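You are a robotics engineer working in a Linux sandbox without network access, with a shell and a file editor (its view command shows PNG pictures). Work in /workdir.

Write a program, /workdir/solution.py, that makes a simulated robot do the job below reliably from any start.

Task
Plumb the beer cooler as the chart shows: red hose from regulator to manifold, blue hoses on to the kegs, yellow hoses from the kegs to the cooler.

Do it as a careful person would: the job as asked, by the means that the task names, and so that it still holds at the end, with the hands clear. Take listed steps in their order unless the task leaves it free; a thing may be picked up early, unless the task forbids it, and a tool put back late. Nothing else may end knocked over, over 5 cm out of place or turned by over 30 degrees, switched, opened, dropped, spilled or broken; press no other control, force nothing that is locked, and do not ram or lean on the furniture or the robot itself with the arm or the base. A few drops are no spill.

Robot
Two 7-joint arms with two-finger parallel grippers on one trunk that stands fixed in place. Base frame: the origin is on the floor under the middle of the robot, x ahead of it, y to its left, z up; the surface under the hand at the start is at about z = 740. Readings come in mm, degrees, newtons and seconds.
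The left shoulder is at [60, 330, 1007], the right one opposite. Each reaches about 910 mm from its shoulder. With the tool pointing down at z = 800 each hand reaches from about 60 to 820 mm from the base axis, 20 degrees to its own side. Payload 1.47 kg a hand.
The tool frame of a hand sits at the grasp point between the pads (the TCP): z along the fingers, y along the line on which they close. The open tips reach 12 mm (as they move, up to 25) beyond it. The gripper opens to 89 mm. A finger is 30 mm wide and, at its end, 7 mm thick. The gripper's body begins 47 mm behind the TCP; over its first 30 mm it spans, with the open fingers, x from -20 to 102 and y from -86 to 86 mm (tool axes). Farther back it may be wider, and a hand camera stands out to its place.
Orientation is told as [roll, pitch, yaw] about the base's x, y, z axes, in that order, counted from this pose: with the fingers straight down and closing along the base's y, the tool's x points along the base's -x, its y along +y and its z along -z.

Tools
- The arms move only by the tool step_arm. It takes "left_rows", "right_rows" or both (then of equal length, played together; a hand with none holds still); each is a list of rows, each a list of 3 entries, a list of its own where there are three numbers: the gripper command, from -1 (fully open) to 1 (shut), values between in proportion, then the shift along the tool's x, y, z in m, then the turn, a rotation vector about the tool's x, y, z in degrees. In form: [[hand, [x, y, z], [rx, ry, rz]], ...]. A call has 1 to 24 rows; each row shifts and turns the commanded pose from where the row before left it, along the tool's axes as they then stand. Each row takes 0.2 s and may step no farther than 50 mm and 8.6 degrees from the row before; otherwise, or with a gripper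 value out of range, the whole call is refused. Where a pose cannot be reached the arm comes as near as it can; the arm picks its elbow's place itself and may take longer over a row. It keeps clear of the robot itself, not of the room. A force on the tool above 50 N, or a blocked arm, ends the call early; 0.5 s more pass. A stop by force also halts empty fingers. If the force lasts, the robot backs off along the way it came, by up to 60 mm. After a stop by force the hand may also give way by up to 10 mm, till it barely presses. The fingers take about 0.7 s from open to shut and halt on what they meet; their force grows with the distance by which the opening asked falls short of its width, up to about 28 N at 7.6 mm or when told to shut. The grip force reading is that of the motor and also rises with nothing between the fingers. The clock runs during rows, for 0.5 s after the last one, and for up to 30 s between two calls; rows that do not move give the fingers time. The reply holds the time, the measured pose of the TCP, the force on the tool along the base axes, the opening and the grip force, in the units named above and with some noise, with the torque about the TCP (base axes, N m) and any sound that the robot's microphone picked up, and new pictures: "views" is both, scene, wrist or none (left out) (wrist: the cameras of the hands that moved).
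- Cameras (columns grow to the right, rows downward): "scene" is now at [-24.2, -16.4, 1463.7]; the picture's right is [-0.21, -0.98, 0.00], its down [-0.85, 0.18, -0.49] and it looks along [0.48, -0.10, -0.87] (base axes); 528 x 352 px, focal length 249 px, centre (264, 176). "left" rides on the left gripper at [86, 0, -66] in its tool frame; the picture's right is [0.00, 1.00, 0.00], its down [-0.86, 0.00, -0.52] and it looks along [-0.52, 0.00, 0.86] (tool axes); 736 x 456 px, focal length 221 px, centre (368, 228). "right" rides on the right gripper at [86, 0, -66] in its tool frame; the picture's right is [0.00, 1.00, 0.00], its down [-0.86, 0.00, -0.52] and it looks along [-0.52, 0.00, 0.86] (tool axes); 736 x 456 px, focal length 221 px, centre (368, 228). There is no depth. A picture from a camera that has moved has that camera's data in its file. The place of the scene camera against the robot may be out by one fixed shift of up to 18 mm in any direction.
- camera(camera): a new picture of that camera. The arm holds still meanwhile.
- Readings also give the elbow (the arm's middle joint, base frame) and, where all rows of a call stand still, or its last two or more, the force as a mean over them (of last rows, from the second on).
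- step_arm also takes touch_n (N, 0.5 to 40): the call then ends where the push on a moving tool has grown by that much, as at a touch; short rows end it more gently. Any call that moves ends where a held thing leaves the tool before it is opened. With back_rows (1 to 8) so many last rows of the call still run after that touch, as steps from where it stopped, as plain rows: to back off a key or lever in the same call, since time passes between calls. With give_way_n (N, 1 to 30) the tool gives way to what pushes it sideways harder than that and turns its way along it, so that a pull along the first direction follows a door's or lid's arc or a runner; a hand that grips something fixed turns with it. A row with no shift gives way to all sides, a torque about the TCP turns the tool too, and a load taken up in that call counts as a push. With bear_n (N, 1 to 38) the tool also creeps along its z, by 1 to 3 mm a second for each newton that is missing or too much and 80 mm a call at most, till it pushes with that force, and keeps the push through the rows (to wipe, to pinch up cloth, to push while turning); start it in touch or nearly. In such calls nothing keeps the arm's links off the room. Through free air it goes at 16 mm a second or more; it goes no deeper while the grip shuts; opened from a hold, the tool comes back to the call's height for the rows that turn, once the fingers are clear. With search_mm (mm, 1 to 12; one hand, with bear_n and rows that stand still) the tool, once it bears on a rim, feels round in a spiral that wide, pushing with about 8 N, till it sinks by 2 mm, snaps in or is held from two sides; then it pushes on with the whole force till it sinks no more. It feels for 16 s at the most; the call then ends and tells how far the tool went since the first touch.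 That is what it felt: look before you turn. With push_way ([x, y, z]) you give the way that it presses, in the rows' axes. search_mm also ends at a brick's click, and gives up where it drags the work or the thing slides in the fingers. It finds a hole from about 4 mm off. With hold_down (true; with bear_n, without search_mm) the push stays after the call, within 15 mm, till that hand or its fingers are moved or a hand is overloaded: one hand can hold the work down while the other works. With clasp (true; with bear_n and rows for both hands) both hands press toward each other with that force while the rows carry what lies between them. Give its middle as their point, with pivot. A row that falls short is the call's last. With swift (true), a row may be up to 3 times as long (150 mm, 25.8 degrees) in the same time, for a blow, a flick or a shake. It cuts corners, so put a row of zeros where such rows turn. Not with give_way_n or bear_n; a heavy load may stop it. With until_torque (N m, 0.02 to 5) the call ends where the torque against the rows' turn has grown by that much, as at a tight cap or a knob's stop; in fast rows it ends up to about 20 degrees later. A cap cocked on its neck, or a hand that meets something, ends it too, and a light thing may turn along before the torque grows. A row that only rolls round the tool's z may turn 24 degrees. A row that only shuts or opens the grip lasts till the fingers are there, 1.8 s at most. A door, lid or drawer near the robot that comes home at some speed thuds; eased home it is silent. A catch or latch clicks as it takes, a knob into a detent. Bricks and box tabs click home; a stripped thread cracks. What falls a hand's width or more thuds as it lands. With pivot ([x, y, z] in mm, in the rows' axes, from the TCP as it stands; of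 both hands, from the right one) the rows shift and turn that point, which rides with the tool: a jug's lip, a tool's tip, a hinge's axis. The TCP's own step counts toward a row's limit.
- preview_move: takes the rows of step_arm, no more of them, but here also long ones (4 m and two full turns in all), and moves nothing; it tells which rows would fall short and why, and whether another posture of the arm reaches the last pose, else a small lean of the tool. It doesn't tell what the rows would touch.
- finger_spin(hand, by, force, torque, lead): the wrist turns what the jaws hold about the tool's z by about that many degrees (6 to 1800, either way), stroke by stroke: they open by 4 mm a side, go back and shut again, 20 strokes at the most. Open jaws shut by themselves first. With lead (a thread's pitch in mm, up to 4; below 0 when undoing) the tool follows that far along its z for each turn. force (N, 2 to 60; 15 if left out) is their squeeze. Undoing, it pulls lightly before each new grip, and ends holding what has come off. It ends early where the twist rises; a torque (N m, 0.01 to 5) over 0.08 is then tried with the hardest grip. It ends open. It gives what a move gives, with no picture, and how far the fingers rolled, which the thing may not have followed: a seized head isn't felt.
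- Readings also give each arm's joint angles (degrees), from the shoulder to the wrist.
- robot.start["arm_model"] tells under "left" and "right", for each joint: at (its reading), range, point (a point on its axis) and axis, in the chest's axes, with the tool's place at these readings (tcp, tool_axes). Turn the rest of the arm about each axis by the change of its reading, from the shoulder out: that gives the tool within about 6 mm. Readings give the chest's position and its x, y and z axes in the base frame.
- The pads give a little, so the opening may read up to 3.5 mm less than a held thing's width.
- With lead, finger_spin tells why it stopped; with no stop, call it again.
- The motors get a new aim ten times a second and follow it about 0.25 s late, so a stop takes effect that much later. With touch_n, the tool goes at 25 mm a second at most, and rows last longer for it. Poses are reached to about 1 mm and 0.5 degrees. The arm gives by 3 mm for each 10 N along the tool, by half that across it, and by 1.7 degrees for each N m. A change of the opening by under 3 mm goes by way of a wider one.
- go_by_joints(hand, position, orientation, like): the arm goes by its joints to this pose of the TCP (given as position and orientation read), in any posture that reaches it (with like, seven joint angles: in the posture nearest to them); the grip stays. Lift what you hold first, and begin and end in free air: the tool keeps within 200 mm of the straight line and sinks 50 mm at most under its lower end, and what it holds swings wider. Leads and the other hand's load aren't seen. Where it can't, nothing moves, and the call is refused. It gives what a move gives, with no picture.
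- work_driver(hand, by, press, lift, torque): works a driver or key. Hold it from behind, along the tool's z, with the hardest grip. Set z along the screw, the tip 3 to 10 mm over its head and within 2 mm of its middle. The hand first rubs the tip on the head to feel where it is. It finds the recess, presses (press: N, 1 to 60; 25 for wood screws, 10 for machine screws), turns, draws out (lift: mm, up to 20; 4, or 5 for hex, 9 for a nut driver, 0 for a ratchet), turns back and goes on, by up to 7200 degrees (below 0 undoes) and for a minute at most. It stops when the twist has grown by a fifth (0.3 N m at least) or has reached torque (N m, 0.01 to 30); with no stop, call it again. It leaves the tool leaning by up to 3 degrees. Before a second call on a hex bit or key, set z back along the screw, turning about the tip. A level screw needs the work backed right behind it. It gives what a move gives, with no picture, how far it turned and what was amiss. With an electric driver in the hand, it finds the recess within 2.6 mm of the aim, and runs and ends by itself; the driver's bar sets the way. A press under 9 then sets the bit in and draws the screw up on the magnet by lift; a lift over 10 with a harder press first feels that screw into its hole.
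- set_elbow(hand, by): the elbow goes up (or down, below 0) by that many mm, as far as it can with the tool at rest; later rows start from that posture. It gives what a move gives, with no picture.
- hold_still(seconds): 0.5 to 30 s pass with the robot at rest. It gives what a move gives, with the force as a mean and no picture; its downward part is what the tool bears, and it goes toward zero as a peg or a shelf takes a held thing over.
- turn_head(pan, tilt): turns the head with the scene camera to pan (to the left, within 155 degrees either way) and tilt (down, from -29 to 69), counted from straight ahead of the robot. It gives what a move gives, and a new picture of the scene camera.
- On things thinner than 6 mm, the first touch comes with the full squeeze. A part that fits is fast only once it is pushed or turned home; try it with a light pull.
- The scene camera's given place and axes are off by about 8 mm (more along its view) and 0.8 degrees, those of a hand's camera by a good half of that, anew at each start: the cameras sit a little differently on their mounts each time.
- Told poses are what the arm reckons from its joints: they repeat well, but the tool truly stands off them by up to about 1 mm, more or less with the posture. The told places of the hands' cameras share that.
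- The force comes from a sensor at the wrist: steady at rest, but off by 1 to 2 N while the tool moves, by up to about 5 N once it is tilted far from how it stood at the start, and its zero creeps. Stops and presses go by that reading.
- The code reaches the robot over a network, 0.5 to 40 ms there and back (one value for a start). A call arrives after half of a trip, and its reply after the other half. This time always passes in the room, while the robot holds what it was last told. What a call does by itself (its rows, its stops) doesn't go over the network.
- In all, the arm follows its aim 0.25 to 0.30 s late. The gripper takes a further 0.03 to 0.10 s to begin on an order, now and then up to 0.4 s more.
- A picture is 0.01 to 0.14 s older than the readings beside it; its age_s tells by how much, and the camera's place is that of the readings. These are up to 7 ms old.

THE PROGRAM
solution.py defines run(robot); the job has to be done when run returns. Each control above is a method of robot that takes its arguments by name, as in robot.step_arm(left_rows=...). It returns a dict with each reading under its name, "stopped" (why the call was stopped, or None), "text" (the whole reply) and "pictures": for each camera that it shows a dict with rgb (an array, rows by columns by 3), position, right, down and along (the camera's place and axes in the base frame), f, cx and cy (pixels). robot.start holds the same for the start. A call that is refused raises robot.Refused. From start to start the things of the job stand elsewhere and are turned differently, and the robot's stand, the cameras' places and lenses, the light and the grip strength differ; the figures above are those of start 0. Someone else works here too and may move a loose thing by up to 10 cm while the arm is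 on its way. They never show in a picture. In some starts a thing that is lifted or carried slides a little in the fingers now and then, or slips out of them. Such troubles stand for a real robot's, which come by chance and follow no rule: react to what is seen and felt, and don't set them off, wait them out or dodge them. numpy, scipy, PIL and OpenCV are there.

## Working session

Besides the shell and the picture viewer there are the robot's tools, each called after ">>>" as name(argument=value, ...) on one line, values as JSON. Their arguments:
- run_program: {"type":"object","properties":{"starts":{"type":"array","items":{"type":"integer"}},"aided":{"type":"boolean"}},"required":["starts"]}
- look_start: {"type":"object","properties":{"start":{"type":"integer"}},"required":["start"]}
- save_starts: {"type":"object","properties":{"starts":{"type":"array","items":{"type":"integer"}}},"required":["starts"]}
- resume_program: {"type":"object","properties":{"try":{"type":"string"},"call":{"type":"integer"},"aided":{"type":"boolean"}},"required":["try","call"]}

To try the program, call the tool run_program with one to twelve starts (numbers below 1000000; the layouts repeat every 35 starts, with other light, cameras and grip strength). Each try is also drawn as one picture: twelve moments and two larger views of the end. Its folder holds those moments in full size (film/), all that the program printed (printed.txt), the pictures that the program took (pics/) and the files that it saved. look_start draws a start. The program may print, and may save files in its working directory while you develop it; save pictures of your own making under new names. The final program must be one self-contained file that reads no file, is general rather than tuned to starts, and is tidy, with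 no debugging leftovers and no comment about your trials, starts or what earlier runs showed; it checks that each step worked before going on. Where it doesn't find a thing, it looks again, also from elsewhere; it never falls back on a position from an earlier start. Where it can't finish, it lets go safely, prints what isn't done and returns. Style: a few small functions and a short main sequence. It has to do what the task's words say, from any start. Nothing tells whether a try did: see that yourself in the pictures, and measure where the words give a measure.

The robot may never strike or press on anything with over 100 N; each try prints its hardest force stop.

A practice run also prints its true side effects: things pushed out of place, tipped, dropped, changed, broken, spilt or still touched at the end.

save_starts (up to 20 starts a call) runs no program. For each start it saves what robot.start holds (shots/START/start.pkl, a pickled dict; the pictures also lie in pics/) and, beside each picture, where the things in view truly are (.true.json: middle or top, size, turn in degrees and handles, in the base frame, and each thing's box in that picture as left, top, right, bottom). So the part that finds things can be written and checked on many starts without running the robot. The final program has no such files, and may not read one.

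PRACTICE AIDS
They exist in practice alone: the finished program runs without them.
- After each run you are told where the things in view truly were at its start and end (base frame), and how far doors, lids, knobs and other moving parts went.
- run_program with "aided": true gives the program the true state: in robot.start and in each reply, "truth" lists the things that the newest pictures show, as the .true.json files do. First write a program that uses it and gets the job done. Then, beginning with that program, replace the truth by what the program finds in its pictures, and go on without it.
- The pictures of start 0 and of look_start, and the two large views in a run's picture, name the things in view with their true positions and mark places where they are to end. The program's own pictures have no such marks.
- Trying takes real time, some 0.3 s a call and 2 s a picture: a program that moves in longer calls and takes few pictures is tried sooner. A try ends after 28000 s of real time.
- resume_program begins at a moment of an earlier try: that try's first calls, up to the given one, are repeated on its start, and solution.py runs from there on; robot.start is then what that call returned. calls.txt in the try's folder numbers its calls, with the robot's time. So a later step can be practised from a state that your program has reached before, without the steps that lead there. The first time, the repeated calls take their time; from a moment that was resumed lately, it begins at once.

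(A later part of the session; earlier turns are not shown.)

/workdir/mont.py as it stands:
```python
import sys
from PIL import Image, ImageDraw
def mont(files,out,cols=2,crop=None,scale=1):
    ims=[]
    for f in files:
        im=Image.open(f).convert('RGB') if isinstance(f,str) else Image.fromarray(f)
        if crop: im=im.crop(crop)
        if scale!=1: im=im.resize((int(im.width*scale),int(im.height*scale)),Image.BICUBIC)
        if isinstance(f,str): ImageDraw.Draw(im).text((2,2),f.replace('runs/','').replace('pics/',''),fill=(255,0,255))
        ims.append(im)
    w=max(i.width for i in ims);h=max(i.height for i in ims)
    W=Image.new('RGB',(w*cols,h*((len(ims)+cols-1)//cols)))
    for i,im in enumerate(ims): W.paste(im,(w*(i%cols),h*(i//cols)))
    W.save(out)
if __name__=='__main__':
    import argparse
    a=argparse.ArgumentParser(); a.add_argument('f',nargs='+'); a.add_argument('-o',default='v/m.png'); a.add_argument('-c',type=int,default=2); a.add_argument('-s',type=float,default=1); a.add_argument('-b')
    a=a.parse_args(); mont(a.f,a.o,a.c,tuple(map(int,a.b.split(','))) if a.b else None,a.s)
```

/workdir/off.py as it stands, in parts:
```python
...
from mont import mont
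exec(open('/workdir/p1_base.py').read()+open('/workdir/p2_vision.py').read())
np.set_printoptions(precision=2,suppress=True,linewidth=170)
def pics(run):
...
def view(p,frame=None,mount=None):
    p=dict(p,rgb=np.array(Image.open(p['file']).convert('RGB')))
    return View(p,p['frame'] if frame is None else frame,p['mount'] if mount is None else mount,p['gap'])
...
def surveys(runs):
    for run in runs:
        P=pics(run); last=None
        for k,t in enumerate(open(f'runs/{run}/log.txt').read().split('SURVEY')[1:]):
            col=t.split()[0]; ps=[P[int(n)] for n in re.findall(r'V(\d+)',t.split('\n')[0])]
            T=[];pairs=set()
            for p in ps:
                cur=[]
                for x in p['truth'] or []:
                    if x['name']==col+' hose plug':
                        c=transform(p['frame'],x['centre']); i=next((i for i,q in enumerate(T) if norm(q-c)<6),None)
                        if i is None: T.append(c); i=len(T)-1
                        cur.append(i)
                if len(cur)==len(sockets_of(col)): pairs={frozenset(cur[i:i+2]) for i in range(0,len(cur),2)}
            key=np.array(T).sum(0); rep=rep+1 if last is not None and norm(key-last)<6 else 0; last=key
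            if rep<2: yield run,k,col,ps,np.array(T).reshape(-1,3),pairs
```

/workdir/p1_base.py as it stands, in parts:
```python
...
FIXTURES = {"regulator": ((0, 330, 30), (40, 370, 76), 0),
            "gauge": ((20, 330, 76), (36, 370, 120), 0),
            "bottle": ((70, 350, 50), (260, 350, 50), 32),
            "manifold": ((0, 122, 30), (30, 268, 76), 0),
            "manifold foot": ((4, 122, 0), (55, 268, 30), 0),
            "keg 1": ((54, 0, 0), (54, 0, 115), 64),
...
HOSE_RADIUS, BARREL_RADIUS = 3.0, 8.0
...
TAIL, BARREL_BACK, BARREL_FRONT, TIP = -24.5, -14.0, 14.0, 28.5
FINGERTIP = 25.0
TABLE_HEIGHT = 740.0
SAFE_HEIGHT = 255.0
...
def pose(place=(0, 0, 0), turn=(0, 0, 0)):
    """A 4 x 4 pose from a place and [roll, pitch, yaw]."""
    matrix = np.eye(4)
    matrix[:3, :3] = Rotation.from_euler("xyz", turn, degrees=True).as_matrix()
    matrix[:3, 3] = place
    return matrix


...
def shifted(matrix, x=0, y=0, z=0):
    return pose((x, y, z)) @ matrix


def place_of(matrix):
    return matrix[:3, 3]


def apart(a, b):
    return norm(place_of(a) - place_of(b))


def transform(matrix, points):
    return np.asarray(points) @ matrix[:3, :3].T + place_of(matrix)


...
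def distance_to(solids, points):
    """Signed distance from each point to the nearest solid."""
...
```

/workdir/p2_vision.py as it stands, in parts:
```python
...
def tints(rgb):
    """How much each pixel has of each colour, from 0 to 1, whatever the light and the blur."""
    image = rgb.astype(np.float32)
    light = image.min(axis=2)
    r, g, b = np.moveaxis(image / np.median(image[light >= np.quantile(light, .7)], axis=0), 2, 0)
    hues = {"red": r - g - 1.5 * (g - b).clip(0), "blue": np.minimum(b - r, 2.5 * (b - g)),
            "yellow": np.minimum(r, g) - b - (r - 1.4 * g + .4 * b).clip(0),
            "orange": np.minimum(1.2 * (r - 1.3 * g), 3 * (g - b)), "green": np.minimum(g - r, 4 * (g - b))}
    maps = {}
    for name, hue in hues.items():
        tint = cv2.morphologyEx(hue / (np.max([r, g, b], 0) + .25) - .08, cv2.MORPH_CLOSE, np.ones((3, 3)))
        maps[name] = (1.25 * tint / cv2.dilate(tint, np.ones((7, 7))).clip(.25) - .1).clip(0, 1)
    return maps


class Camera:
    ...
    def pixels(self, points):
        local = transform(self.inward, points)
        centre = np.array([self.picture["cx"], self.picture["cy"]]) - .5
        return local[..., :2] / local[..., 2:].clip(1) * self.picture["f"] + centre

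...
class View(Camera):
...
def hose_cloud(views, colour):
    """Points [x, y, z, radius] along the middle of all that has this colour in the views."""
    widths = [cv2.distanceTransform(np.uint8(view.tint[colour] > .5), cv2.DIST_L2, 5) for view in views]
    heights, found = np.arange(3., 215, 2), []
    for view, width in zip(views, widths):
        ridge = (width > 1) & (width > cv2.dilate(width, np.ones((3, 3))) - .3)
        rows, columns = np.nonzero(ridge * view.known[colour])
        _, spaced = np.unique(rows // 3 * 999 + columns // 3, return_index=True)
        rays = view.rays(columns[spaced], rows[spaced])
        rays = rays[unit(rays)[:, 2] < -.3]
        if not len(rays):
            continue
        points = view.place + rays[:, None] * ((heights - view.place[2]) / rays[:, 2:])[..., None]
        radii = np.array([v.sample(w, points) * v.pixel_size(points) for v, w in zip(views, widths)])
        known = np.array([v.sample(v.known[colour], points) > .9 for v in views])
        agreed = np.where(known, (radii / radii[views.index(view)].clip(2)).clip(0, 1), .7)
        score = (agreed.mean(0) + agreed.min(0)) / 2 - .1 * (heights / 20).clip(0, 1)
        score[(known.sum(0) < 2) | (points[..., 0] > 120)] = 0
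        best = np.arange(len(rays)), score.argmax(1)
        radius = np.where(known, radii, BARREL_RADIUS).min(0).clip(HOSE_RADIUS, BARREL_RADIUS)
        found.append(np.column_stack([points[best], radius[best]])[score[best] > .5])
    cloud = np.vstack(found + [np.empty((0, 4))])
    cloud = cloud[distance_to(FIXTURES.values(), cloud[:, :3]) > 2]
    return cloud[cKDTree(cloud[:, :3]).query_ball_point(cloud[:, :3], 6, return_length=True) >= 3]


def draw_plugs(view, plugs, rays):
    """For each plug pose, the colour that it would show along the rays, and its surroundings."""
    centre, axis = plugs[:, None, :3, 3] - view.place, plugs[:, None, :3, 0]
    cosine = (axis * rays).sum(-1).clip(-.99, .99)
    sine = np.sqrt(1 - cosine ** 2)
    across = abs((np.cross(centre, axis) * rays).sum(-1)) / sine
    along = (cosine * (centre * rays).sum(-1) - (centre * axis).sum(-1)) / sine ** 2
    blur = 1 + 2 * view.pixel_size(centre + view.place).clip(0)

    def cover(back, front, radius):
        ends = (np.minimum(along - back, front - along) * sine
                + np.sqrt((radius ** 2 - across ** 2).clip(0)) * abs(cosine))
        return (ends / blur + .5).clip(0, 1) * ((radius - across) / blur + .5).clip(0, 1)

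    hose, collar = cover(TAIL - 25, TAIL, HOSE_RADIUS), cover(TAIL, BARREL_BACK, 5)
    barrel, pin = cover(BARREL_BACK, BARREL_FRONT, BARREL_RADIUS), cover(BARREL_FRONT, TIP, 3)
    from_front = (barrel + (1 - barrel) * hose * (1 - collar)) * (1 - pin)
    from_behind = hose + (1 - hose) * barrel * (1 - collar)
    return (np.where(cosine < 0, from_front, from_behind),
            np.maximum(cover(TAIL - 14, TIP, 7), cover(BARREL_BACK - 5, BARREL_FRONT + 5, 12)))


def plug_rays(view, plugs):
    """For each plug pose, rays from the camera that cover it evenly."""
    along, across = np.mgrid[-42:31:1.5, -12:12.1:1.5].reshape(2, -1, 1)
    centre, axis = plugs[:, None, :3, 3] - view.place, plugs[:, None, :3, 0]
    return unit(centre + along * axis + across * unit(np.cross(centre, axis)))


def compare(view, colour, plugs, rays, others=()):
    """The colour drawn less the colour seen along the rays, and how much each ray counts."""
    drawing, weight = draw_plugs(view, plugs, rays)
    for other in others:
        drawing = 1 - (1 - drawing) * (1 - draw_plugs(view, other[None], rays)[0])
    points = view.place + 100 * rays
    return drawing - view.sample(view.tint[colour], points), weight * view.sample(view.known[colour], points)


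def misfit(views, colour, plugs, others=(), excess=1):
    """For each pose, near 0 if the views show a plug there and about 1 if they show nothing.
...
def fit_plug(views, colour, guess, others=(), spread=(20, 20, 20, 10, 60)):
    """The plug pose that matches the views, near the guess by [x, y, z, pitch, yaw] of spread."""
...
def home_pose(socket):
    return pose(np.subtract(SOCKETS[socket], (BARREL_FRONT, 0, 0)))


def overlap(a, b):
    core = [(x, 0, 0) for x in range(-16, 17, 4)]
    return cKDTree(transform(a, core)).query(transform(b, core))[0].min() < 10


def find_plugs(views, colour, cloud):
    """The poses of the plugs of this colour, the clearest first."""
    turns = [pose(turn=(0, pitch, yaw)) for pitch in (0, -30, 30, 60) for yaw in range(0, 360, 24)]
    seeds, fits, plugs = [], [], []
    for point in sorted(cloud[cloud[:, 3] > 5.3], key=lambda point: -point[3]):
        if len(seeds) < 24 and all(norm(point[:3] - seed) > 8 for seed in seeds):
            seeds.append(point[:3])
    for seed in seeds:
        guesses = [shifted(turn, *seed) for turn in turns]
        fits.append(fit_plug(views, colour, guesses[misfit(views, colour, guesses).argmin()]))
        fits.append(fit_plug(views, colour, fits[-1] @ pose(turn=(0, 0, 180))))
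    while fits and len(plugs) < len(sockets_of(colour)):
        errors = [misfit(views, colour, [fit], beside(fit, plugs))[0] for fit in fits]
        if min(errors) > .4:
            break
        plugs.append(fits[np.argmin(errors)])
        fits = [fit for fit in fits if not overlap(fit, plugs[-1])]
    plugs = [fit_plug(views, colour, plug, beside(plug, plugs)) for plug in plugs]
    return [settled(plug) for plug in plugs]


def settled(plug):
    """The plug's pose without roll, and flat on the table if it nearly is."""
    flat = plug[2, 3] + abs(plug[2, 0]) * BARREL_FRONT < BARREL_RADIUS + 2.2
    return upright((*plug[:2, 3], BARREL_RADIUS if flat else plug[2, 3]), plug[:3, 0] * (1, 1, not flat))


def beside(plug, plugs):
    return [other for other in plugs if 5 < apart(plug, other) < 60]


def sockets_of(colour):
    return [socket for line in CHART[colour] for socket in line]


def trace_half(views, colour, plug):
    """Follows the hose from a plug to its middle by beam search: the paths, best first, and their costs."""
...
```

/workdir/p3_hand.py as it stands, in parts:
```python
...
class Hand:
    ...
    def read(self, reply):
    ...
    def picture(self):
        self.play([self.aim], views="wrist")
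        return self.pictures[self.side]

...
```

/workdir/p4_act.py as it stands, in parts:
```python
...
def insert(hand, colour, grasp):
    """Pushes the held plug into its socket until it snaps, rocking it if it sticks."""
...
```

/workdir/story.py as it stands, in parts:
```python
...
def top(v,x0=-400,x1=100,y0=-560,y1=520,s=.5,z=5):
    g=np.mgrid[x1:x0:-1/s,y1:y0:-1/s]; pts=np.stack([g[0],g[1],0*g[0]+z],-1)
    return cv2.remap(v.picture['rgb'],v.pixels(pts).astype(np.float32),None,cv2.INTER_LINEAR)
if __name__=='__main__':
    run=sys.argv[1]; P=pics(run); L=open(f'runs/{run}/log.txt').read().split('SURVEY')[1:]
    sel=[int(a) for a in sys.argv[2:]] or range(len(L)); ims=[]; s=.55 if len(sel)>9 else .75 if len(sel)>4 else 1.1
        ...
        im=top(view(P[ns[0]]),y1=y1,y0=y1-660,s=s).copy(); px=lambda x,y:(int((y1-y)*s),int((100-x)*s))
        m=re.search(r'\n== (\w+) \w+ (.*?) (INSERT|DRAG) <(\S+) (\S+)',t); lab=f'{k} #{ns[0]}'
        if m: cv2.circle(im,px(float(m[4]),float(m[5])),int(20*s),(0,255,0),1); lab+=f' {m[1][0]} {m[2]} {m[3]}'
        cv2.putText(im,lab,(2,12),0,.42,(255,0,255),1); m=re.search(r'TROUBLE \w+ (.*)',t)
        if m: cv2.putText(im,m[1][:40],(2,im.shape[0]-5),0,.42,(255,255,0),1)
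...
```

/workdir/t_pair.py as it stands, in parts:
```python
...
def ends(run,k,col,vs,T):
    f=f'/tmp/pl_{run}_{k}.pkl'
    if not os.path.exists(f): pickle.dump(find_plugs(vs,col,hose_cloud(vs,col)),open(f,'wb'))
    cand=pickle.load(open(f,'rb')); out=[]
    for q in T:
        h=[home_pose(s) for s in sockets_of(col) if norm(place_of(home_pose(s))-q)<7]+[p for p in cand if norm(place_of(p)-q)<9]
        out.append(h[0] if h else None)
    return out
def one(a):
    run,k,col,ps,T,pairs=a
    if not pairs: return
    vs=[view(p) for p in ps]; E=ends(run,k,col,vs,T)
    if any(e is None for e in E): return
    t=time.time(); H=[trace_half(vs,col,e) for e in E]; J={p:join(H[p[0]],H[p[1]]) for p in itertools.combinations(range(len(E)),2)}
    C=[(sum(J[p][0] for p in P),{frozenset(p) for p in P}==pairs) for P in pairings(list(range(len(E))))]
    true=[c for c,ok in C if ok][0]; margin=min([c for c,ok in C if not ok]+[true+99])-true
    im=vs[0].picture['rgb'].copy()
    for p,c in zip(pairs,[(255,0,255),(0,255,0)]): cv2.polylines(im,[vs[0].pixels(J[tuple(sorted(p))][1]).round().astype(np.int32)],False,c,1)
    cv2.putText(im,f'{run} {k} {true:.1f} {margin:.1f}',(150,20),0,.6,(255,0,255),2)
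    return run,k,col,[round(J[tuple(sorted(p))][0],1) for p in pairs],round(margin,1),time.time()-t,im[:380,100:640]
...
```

View /workdir/v/m.png

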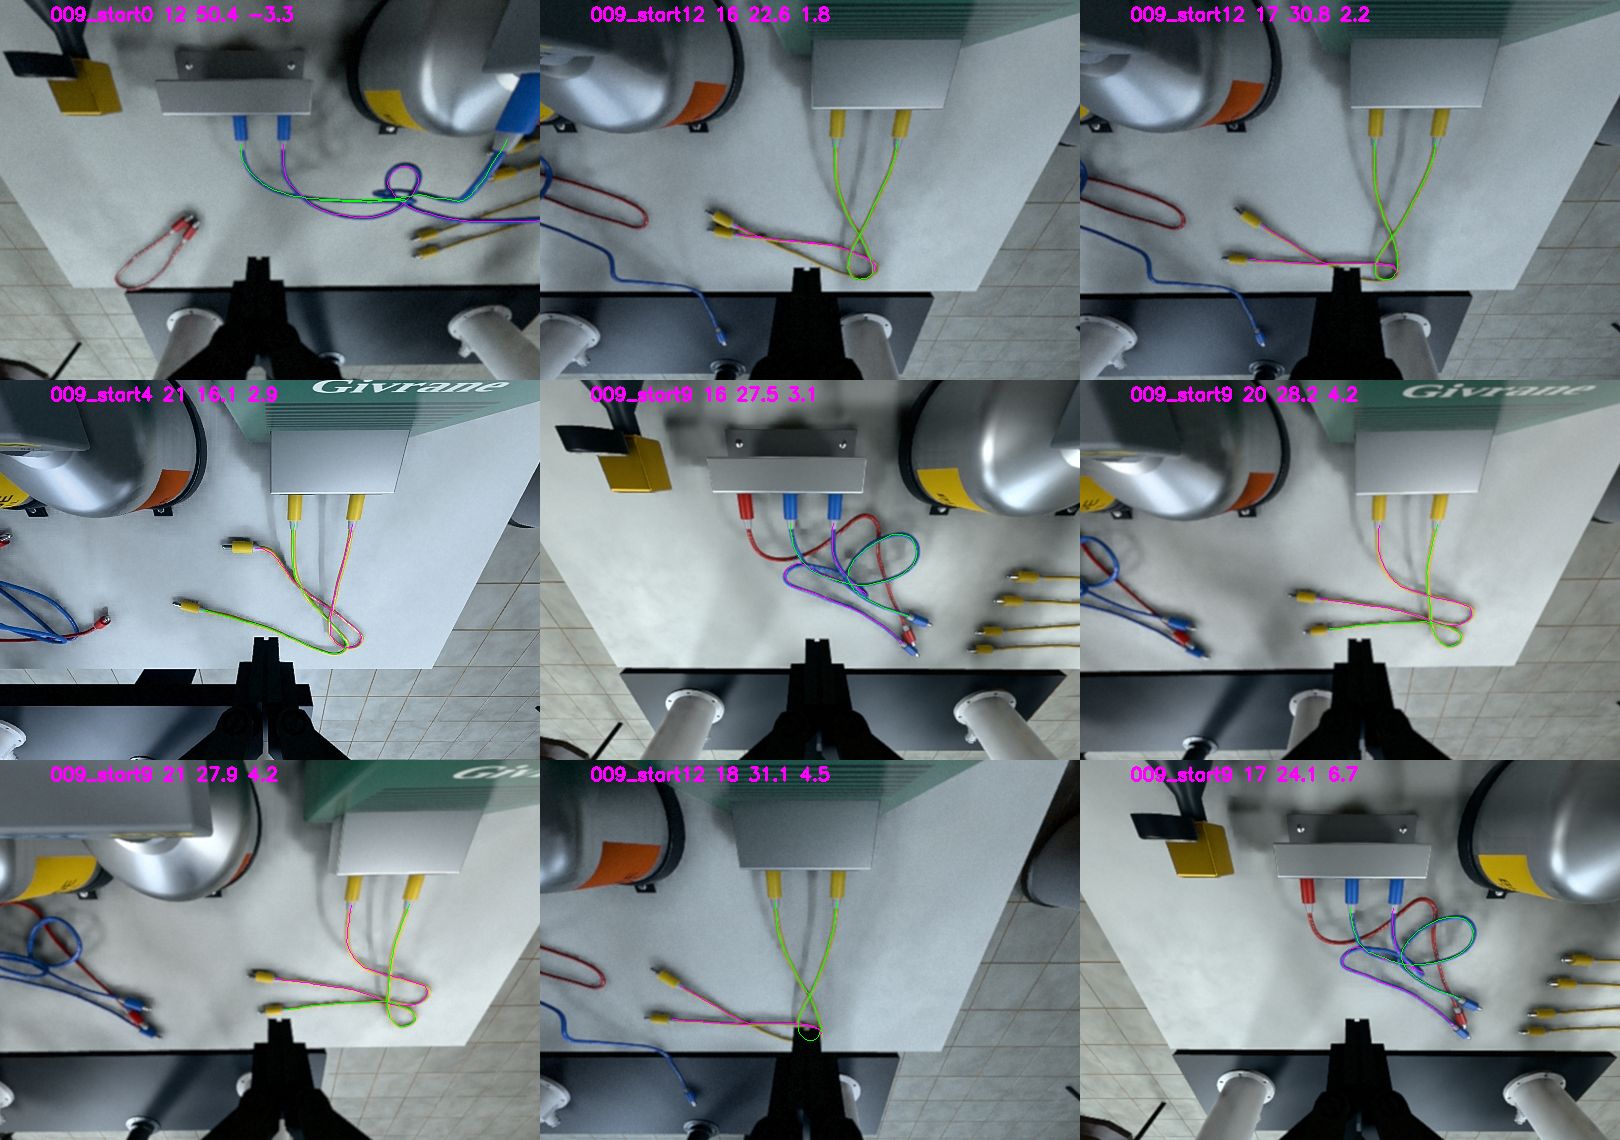

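```bash
cd /workdir && python3 - <<'E'
s=open('p2_vision.py').read()
i=s.index('def find_plugs'); j=s.index('def settled')
s=s[:i]+'''def plug_candidates(views, colour, cloud):
    """Plug poses fitted at the thick places of the cloud, and beside them in case two plugs touch."""
    turns = [pose(turn=(0, pitch, yaw)) for pitch in (0, -30, 30, 60) for yaw in range(0, 360, 24)]
    seeds, fits = [], []
    for point in sorted(cloud[cloud[:, 3] > 5.3], key=lambda point: -point[3]):
        if len(seeds) < 24 and all(norm(point[:3] - seed) > 8 for seed in seeds):
            seeds.append(point[:3])
    for seed, aside in itertools.product(seeds, (0, -8, 8)):
        guesses = [shifted(turn @ pose((0, aside, 0)), *seed) for turn in turns]
        fit = fit_plug(views, colour, guesses[misfit(views, colour, guesses).argmin()])
        if all(apart(fit, old) > 2 or fit[:3, 0] @ old[:3, 0] < .98 for old in fits):
            fits.append(fit)
    return fits


def find_plugs(views, colour, cloud, seated):
    """The poses of the plugs of this colour other than the seated ones, the clearest first."""
    def error(fit):
        company = [[]] + [[other] for other in fits if apart(fit, other) < 26 and not overlap(fit, other)]
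        return min(misfit(views, colour, [fit], beside(fit, plugs) + more)[0] for more in company)

    fits, plugs = plug_candidates(views, colour, cloud), list(seated)
    while len(plugs) < len(sockets_of(colour)):
        fits = [fit for fit in fits if not any(overlap(fit, plug) for plug in plugs)]
        best = min(fits, key=error, default=None)
        if best is None or error(best) > .33:
            break
        plugs.append(best)
    for i in range(len(seated), len(plugs)):
        others = beside(plugs[i], plugs)
        ways = [fit_plug(views, colour, plugs[i] @ pose(turn=(0, 0, yaw)), others) for yaw in (0, 180)]
        plugs[i] = min(ways, key=lambda plug: 60 * misfit(views, colour, [plug], others)[0]
                       + trace_half(views, colour, plug)[1][0])
    return [settled(plug) for plug in plugs[len(seated):]]


'''+s[j:]
s=s.replace("hue / (np.max([r, g, b], 0) + .25) - .08","hue / (np.max([r, g, b], 0) + .25).clip(.8) - .08")
s=s.replace("cloud = cloud[distance_to(FIXTURES.values(), cloud[:, :3]) > 2]","cloud = cloud[(distance_to(FIXTURES.values(), cloud[:, :3]) > 2) & (cloud[:, 0] > TABLE_EDGE - 30)]")
open('p2_vision.py','w').write(s)
s=open('p1_base.py').read()
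s=s.replace("TABLE_HEIGHT = 740.0","TABLE_HEIGHT, TABLE_EDGE = 740.0, -340.0")
open('p1_base.py','w').write(s)
E
cat > t_det.py <<'E'
from off import *
from multiprocessing import Pool
cv2.setNumThreads(1)
def one(a):
    run,k,col,ps,T,pairs=a
    vs=[view(p) for p in ps]; seated=[home_pose(s) for s in sockets_of(col) if norm(place_of(home_pose(s))-T,axis=1).min()<7]; t=time.time()
    plugs=find_plugs(vs,col,hose_cloud(vs,col),seated); out=[]; good=[]; ims=[]; t=time.time()-t
    pickle.dump(plugs,open(f'/tmp/pl_{run}_{k}.pkl','wb'))
    def crop(q):
        v=min(vs,key=lambda v:norm(v.pixels(q)-(368,180))); c=v.pixels(q).clip(0,(735,455)).astype(int)
        im=cv2.resize(np.pad(v.picture['rgb'],((40,40),(40,40),(0,0)))[c[1]:c[1]+80,c[0]:c[0]+80],None,fx=3,fy=3,interpolation=cv2.INTER_CUBIC)
        for p in plugs: cv2.arrowedLine(im,*((v.pixels(transform(p,[(-14,0,0),(14,0,0)]))-c+40.5)*3).astype(int),(0,255,0),1,tipLength=.3)
        cv2.putText(im,f'{run} {k}',(2,12),0,.45,(255,0,255),1); ims.append(im)
    for p in plugs:
        e=transform(inv(p),T)-(2,0,0); e=e[norm(e,axis=1).argmin()]; m=misfit(vs,col,[p],beside(p,plugs))[0]
        if norm(e)>3.8 and p[2,3]<35 or norm(e)>6: out.append(f"{'FALSE' if norm(e)>9 else 'off'} {place_of(p).round()} m{m:.2f} e{e.round()}"); crop(place_of(p))
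        else: good.append(m)
    for q in T:
        if all(norm(q-place_of(p))>9 for p in plugs+seated) and q[2]>0: out.append(f'MISS {q.round()}'); crop(q)
    if out: print(run,k,col,*out,flush=True)
    return good,ims[:1],t
R=Pool(2).map(one,list(surveys([os.path.basename(d) for a in sys.argv[1:] for d in sorted(glob.glob('runs/'+a+'*'))])),1)
G=sum([r[0] for r in R],[]); print(len(G),np.quantile(G,[.5,.9,.97,1]),'cpu',np.mean([r[2] for r in R])); mont(sum([r[1] for r in R],[]),'v/m.png',6)
E
time OMP_NUM_THREADS=1 python3 t_det.py 009
```

```text
009_start0 7 blue off [-166.  125.   10.] m0.30 e[ 2.  5. -3.] MISS [-176.  124.    8.]
009_start0 8 blue off [-162.  124.    8.] m0.23 e[ 1.  4. -0.] MISS [-176.  124.    8.]
009_start0 13 yellow MISS [ -86. -181.    8.]
009_start12 0 red MISS [-23. 144.   8.]
009_start12 1 red MISS [-41. 147.   9.] MISS [-23. 144.   8.]
009_start18 18 yellow MISS [  37. -284.   10.]
009_start18 19 yellow MISS [  37. -284.   10.]
009_start19 5 red FALSE [-14. 363.  25.] m0.40 e[  6.  -9. -19.] MISS [ -8. 376.   9.]
009_start19 18 yellow MISS [-126. -128.    9.]
009_start19 19 yellow off [-123. -131.    8.] m0.24 e[-1.  4.  1.] MISS [-109. -133.    9.]
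009_start19 20 yellow off [-123. -131.    8.] m0.27 e[-1.  4.  1.] MISS [-109. -133.    9.]
009_start4 1 red off [-13. 253.  15.] m0.33 e[-0.  2. -7.]
009_start4 5 red MISS [-167.  257.  197.] MISS [-291.  314.  195.] MISS [-291.  118.  196.] MISS [-166.   47.  196.]
009_start4 6 blue MISS [-27.  51.   8.]
009_start4 9 blue FALSE [ -6. 150. 102.] m0.29 e[ -5.  -4. -52.] MISS [ -3. 133.   8.]
009_start4 10 blue MISS [ -3. 133.   8.]
009_start4 11 blue MISS [ -3. 133.   8.]
009_start4 18 yellow MISS [-20. -79.   8.]
009_start4 19 yellow MISS [-20. -79.   8.]
009_start4 23 yellow MISS [  69. -265.    8.]
009_start4 22 yellow MISS [  69. -265.    8.]
009_start9 7 blue off [-169.  -27.    8.] m0.29 e[ 1. -4. -0.] MISS [-156.  -25.    8.]
009_start9 8 blue off [-167.  -27.    8.] m0.33 e[ 1. -6. -0.] MISS [-156.  -24.    8.] MISS [-176.  175.  149.] MISS [-299.  225.  148.] MISS [-300.   35.  149.] MISS [-175.  -34.  149.]
009_start9 9 blue off [-161.  -22.   12.] m0.28 e[-1.  5. -4.] MISS [-172.  -32.    8.] MISS [-163.  211.  142.] MISS [-293.  254.  140.] MISS [-295.   66.  140.] MISS [-170.   -3.  140.]
009_start9 10 blue MISS [-266.  280.    8.] MISS [-162.  173.  140.] MISS [-348.  237.    9.] MISS [-286.  221.  140.] MISS [-348.  218.    8.] MISS [-287.   31.  141.] MISS [-266.   59.    9.] MISS [-162.  -39.  142.]
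009_start9 11 blue FALSE [-201.    7.   26.] m0.51 e[ -3. -18. -18.] MISS [-227.   -7.    8.] MISS [-208.  -11.    8.]
009_start9 12 blue off [-218.   -4.    8.] m0.23 e[-0.  4. -0.] MISS [-232.   -8.    8.]
009_start9 13 blue off [-220.   -4.    8.] m0.30 e[-1.  7. -0.] MISS [-232.   -8.    8.]
172 [0.08 0.13 0.16 0.39] cpu 3.1823694066903028
real	2m47.382s
user	5m29.470s
sys	0m0.975s
```

View /workdir/v/m.png

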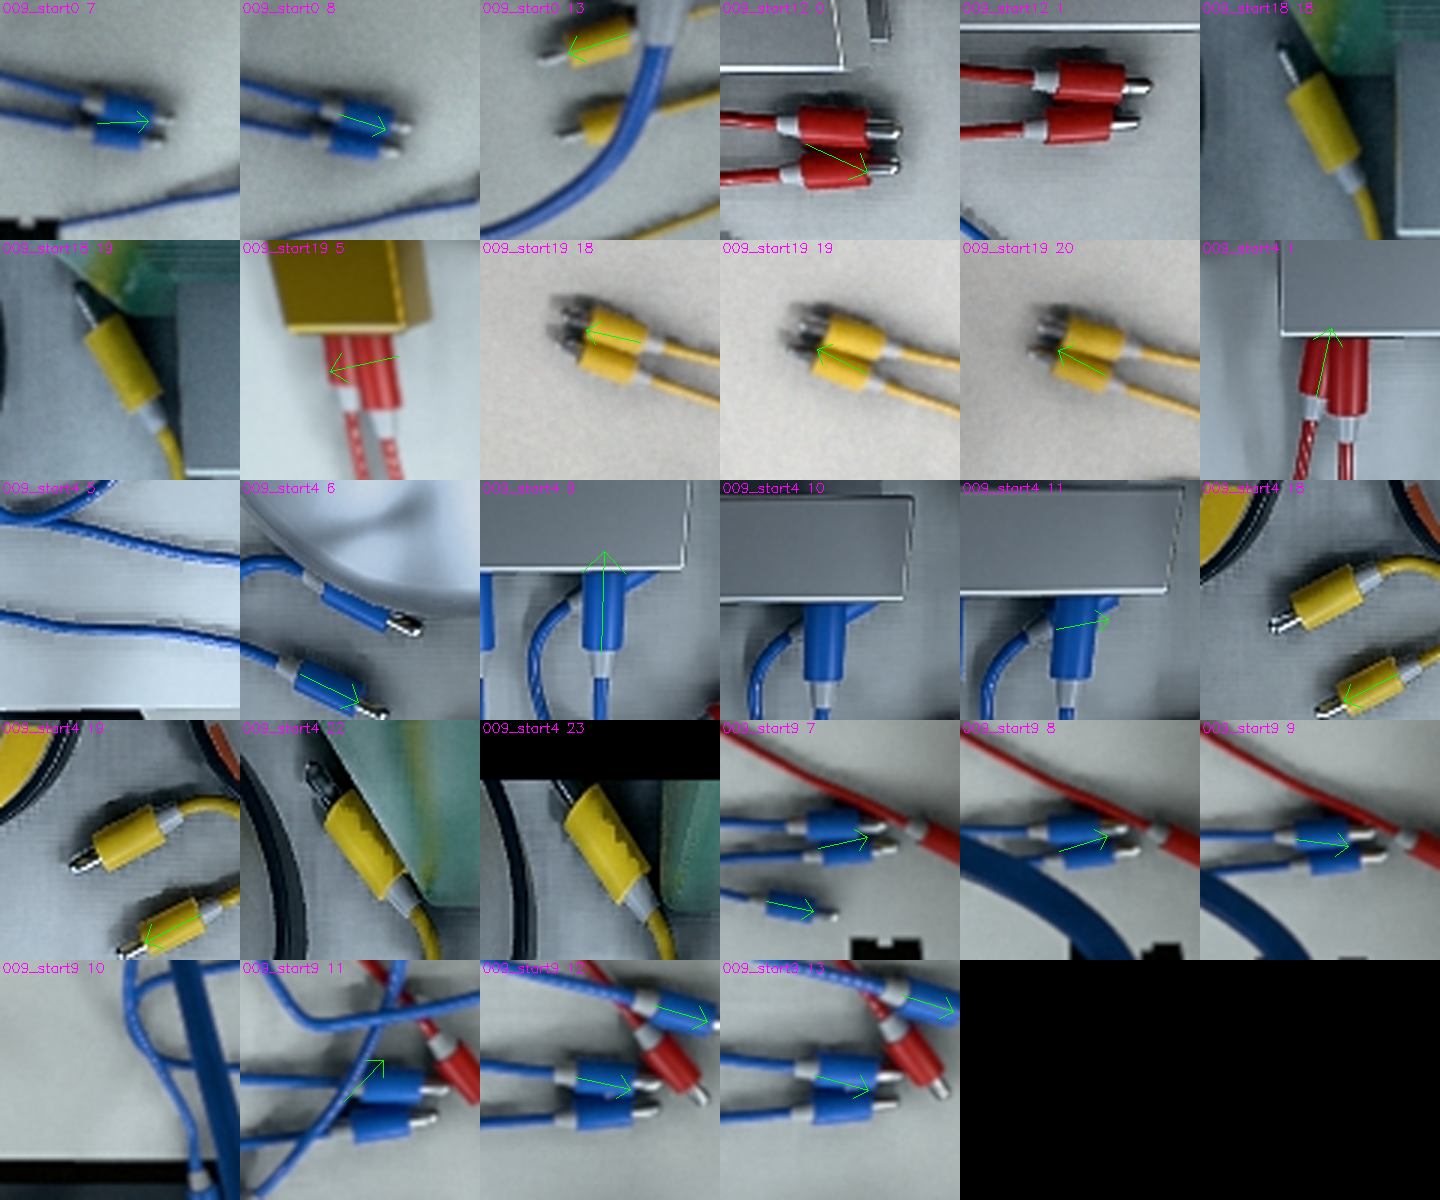

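```bash
cd /workdir && python3 - <<'E'
s=open('p2_vision.py').read()
i=s.index('def plug_candidates'); j=s.index('def settled')
s=s[:i]+'''def plug_candidates(views, colour, cloud):
    """Plugs fitted at the thick places of the cloud: lists of one, or of two that lie side by side."""
    turns = np.array([pose(turn=(0, pitch, yaw)) for pitch in (0, -30, 30, 60) for yaw in range(0, 360, 24)])
    seeds, groups = [], []
    for point in sorted(cloud[cloud[:, 3] > 5.3], key=lambda point: -point[3]):
        if len(seeds) < 24 and all(norm(point[:3] - seed) > 8 for seed in seeds):
            seeds.append(point[:3])
    for seed, offsets in itertools.product(seeds, ([0], [-8, 8])):
        guesses = np.array([pose(seed) @ turns @ pose((0, aside, 0)) for aside in offsets])
        group = list(guesses[:, misfit(views, colour, guesses[0], guesses[1:]).argmin()])
        for _ in range(len(group) ** 2):
            group = group[1:] + [fit_plug(views, colour, group[0], group[1:])]
        groups += [group, group[::-1]][:len(group)]
    return groups


def find_plugs(views, colour, cloud, seated):
    """The poses of the plugs of this colour other than the seated ones, the clearest first."""
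    def error(group):
        others = beside(group[0], plugs + [twin for twin in group[1:] if not overlap(twin, plugs + group[:1])])
        return misfit(views, colour, group[:1], others)[0]

    groups, plugs = plug_candidates(views, colour, cloud), list(seated)
    while len(plugs) < len(sockets_of(colour)):
        best = min((group for group in groups if not overlap(group[0], plugs)), key=error, default=None)
        if best is None or error(best) > .35:
            break
        plugs.append(best[0])
    for i in range(len(seated), len(plugs)):
        ways = [plugs[i], plugs[i] @ pose(turn=(0, 0, 180))]
        plugs[i] = min(ways, key=lambda plug: 60 * error([plug]) + trace_half(views, colour, plug)[1][0])
    return [settled(plug) for plug in plugs[len(seated):]]


'''+s[j:]
i=s.index('def overlap'); j=s.index('def plug_candidates')
s=s[:i]+'''def overlap(plug, others):
    core = [(x, 0, 0) for x in range(-12, 13, 4)]
    return any(cdist(transform(plug, core), transform(other, core)).min() < 10 for other in others)


'''+s[j:]
s=s.replace("draw_plugs(view, other[None], rays)","draw_plugs(view, other.reshape(-1, 4, 4), rays)")
s=s.replace("radius = np.where(known, radii, BARREL_RADIUS).min(0).clip(HOSE_RADIUS, BARREL_RADIUS)","radius = np.where(known, radii, np.inf).min(0).clip(HOSE_RADIUS, 2 * BARREL_RADIUS)")
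open('p2_vision.py','w').write(s)
s=open('off.py').read()
s=s.replace("if rep<2: yield","if rep<2 and len(T)<=len(sockets_of(col)): yield")
open('off.py','w').write(s)
E
time OMP_NUM_THREADS=1 python3 t_det.py 009
```

```text
009_start0 13 yellow MISS [ -86. -181.    8.]
009_start12 1 red off [-34. 142.  10.] m0.16 e[ 5. -5. -2.] off [-35. 153.  12.] m0.19 e[ 3.  7. -4.] MISS [-41. 147.   9.] MISS [-23. 144.   8.]
009_start12 15 yellow off [-248.  -94.   13.] m0.26 e[ 3.  2. -4.]
009_start18 7 blue FALSE [-14. 139.  66.] m0.55 e[ -4.   3. -17.]
009_start18 18 yellow MISS [  37. -284.   10.]
009_start18 19 yellow MISS [  37. -284.   10.]
009_start19 5 red FALSE [-13. 373.  20.] m0.55 e[ 8. -6. -5.] MISS [ -8. 376.   9.]
009_start4 1 red FALSE [-13. 250.  28.] m0.40 e[ -9.   6. -18.] MISS [ -9. 254.   8.]
009_start4 2 red off [-15. 251.  12.] m0.24 e[ 5.  2. -2.]
009_start4 6 blue MISS [-27.  51.   8.]
009_start4 9 blue FALSE [-10. 140.  18.] m0.64 e[10. -6.  4.] MISS [ -3. 133.   8.]
009_start4 10 blue MISS [ -3. 133.   8.]
009_start4 18 yellow MISS [-20. -79.   8.]
009_start4 19 yellow MISS [-20. -79.   8.]
009_start4 23 yellow MISS [  69. -265.    8.]
009_start4 22 yellow MISS [  69. -265.    8.]
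009_start9 12 blue off [-227.   -2.    9.] m0.15 e[ 5. -2. -2.]
009_start9 11 blue off [-211.   -6.   15.] m0.28 e[ 4.  1. -7.] MISS [-208.  -11.    8.]
009_start9 13 blue off [-227.   -3.    8.] m0.15 e[ 4. -2. -0.]
183 [0.08 0.14 0.2  0.32] cpu 3.649043931755968
real	3m0.790s
user	5m57.731s
sys	0m0.645s
```

```bash
cd /workdir && python3 - <<'E'
s=open('p2_vision.py').read()
i=s.index('def plug_candidates'); j=s.index('def settled')
s=s[:i]+'''def fit_group(views, colour, plugs):
    """Fits one plug, or two that touch: the misfit of the worse one and their poses."""
    for _ in range(len(plugs) ** 2):
        plugs = [*plugs[1:], fit_plug(views, colour, plugs[0], plugs[1:])]
    error = misfit(views, colour, plugs, [np.array(plugs[::-1])] if plugs[1:] else []).max()
    return error + overlap(plugs[0], plugs[1:]), plugs


def plug_candidates(views, colour, cloud):
    """Single plugs fitted at the thick places of the cloud, and pairs where one fits poorly."""
    turns = np.array([pose(turn=(0, pitch, yaw)) for pitch in (0, -30, 30, 60) for yaw in range(0, 360, 24)])
    seeds, fits = [], []
    for point in sorted(cloud[cloud[:, 3] > 5.3], key=lambda point: -point[3]):
        if len(seeds) < 24 and all(norm(point[:3] - seed) > 8 for seed in seeds):
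            seeds.append(point[:3])
    for seed in seeds:
        guesses = pose(seed) @ turns
        fits.append(fit_group(views, colour, [guesses[misfit(views, colour, guesses).argmin()]]))
        if .16 < fits[-1][0] < .6:
            twins = np.array([guesses @ pose((0, side * BARREL_RADIUS, 0)) for side in (-1, 1)])
            fits += [fit_group(views, colour, twins[:, i])
                     for i in misfit(views, colour, twins[0], twins[1:]).argsort()[:4]]
    return [plug for error, plugs in sorted(fits, key=lambda fit: fit[0]) if error < .36 for plug in plugs]


def find_plugs(views, colour, cloud, seated):
    """The poses of the plugs of this colour other than the seated ones, the clearest first."""
    plugs = list(seated)
    for plug in plug_candidates(views, colour, cloud):
        if len(plugs) < len(sockets_of(colour)) and not overlap(plug, plugs):
            plugs.append(plug)

    def error(plug):
        return 60 * misfit(views, colour, [plug], beside(plug, plugs))[0] + trace_half(views, colour, plug)[1][0]

    return [settled(min(plug, plug @ pose(turn=(0, 0, 180)), key=error)) for plug in plugs[len(seated):]]


'''+s[j:]
s=s.replace("cover(TAIL - 14, TIP, 7)","cover(TAIL - 22, TIP, 7)").replace("np.mgrid[-42:31:1.5","np.mgrid[-48:31:1.5")
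open('p2_vision.py','w').write(s)
E
time OMP_NUM_THREADS=1 python3 t_det.py 009
```

```text
009_start0 5 red off [-179.  296.   12.] m0.29 e[ 0. -3. -4.]
009_start0 10 blue off [-109. -137.   13.] m0.16 e[ 0. -3. -6.]
009_start0 14 yellow off [ -49. -172.   12.] m0.21 e[-3. -3. -5.]
009_start0 13 yellow MISS [ -86. -181.    8.]
009_start12 14 yellow off [-38. -67.  12.] m0.24 e[ 1.  1. -4.]
009_start12 15 yellow off [-249.  -94.   13.] m0.29 e[ 4.  2. -3.]
009_start18 3 blue off [-77.  16.  12.] m0.21 e[-2. -2. -5.]
009_start18 16 yellow off [ -44. -104.   12.] m0.19 e[-2. -0. -4.]
009_start18 15 yellow off [ -45. -105.   13.] m0.23 e[-3. -1. -6.]
009_start18 18 yellow MISS [  37. -284.   10.]
009_start18 19 yellow MISS [  37. -284.   10.]
009_start19 5 red FALSE [-12. 359.  34.] m0.39 e[-11.  -1.  17.] MISS [ -8. 376.   9.]
009_start19 7 blue off [-338.   26.   16.] m0.37 e[ 5.  2. -4.]
009_start4 1 red MISS [ -9. 254.   8.]
009_start4 2 red off [-15. 251.  12.] m0.34 e[ 5.  2. -2.]
009_start4 6 blue MISS [-27.  51.   8.]
009_start4 9 blue FALSE [ -9. 152. 101.] m0.35 e[  1.  -6. -51.] MISS [ -3. 133.   8.]
009_start4 10 blue MISS [ -3. 133.   8.]
009_start4 11 blue FALSE [-10. 136.  29.] m0.26 e[ 14.  -6. -14.] MISS [ -3. 133.   8.]
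009_start4 18 yellow MISS [-20. -79.   8.]
009_start4 19 yellow MISS [-20. -79.   8.]
009_start4 22 yellow MISS [  69. -265.    8.]
009_start4 23 yellow MISS [  69. -265.    8.]
009_start9 11 blue off [-208.   -5.   12.] m0.28 e[ 4. -2. -4.]
009_start9 13 blue FALSE [-225.   -3.   14.] m0.24 e[-1. -6. -8.] MISS [-232.   -8.    8.]
177 [0.08 0.15 0.26 0.33] cpu 3.6112435607499975
real	2m58.865s
user	5m52.192s
sys	0m0.724s
```

```bash
cd /workdir && python3 - <<'E'
s=open('p2_vision.py').read()
i=s.index('\n    def error(plug):'); j=s.index('def settled')
s=s[:i]+'''    for i in range(len(seated), len(plugs)):
        others = beside(plugs[i], plugs)
        ways = [fit_plug(views, colour, plugs[i] @ pose(turn=(0, 0, yaw)), others) for yaw in (0, 180)]
        costs = 60 * misfit(views, colour, ways, others) + [trace_half(views, colour, way)[1][0] for way in ways]
        plugs[i] = settled(ways[costs.argmin()])
    return plugs[len(seated):]


'''+s[j:]
open('p2_vision.py','w').write(s)
E
cat > /tmp/a.py <<'E'
import sys; sys.path.insert(0,'/workdir')
from story import *
ims=[]
for run in ['008_start12','009_start4','009_start9','009_start12','009_start18','009_start19']:
    P=pics(run); L=open(f'runs/{run}/log.txt').read().split('SURVEY')[1:]
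    for k,t in enumerate(L):
        if k and 'red' not in L[k-1][:6]: break
        if 'red' not in t[:6]: break
        ns=[int(n) for n in re.findall(r'V(\d+)',t.split('\n')[0])]; s=.55; y1=440
        im=top(view(P[ns[0]]),y1=y1,y0=-40,x0=-350,x1=60,s=s).copy(); px=lambda x,y:(int((y1-y)*s),int((60-x)*s))
        m=re.search(r'\n== (\w+) \w+ (.*?) (INSERT|DRAG) <(\S+) (\S+)',t); lab=f'{run[9:]} {k}'
        if m: cv2.circle(im,px(float(m[4]),float(m[5])),int(20*s),(0,255,0),1); lab+=f' {m[1][0]} {m[2]} {m[3]}'
        cv2.putText(im,lab,(2,12),0,.42,(255,0,255),1); m=re.search(r'TROUBLE \w+ (.*)',t)
        if m: cv2.putText(im,m[1][:40],(2,im.shape[0]-5),0,.42,(255,255,0),1)
        ims.append(im)
mont(ims,'v/m.png',6)
E
python3 /tmp/a.py
```

```text
(no output)
```

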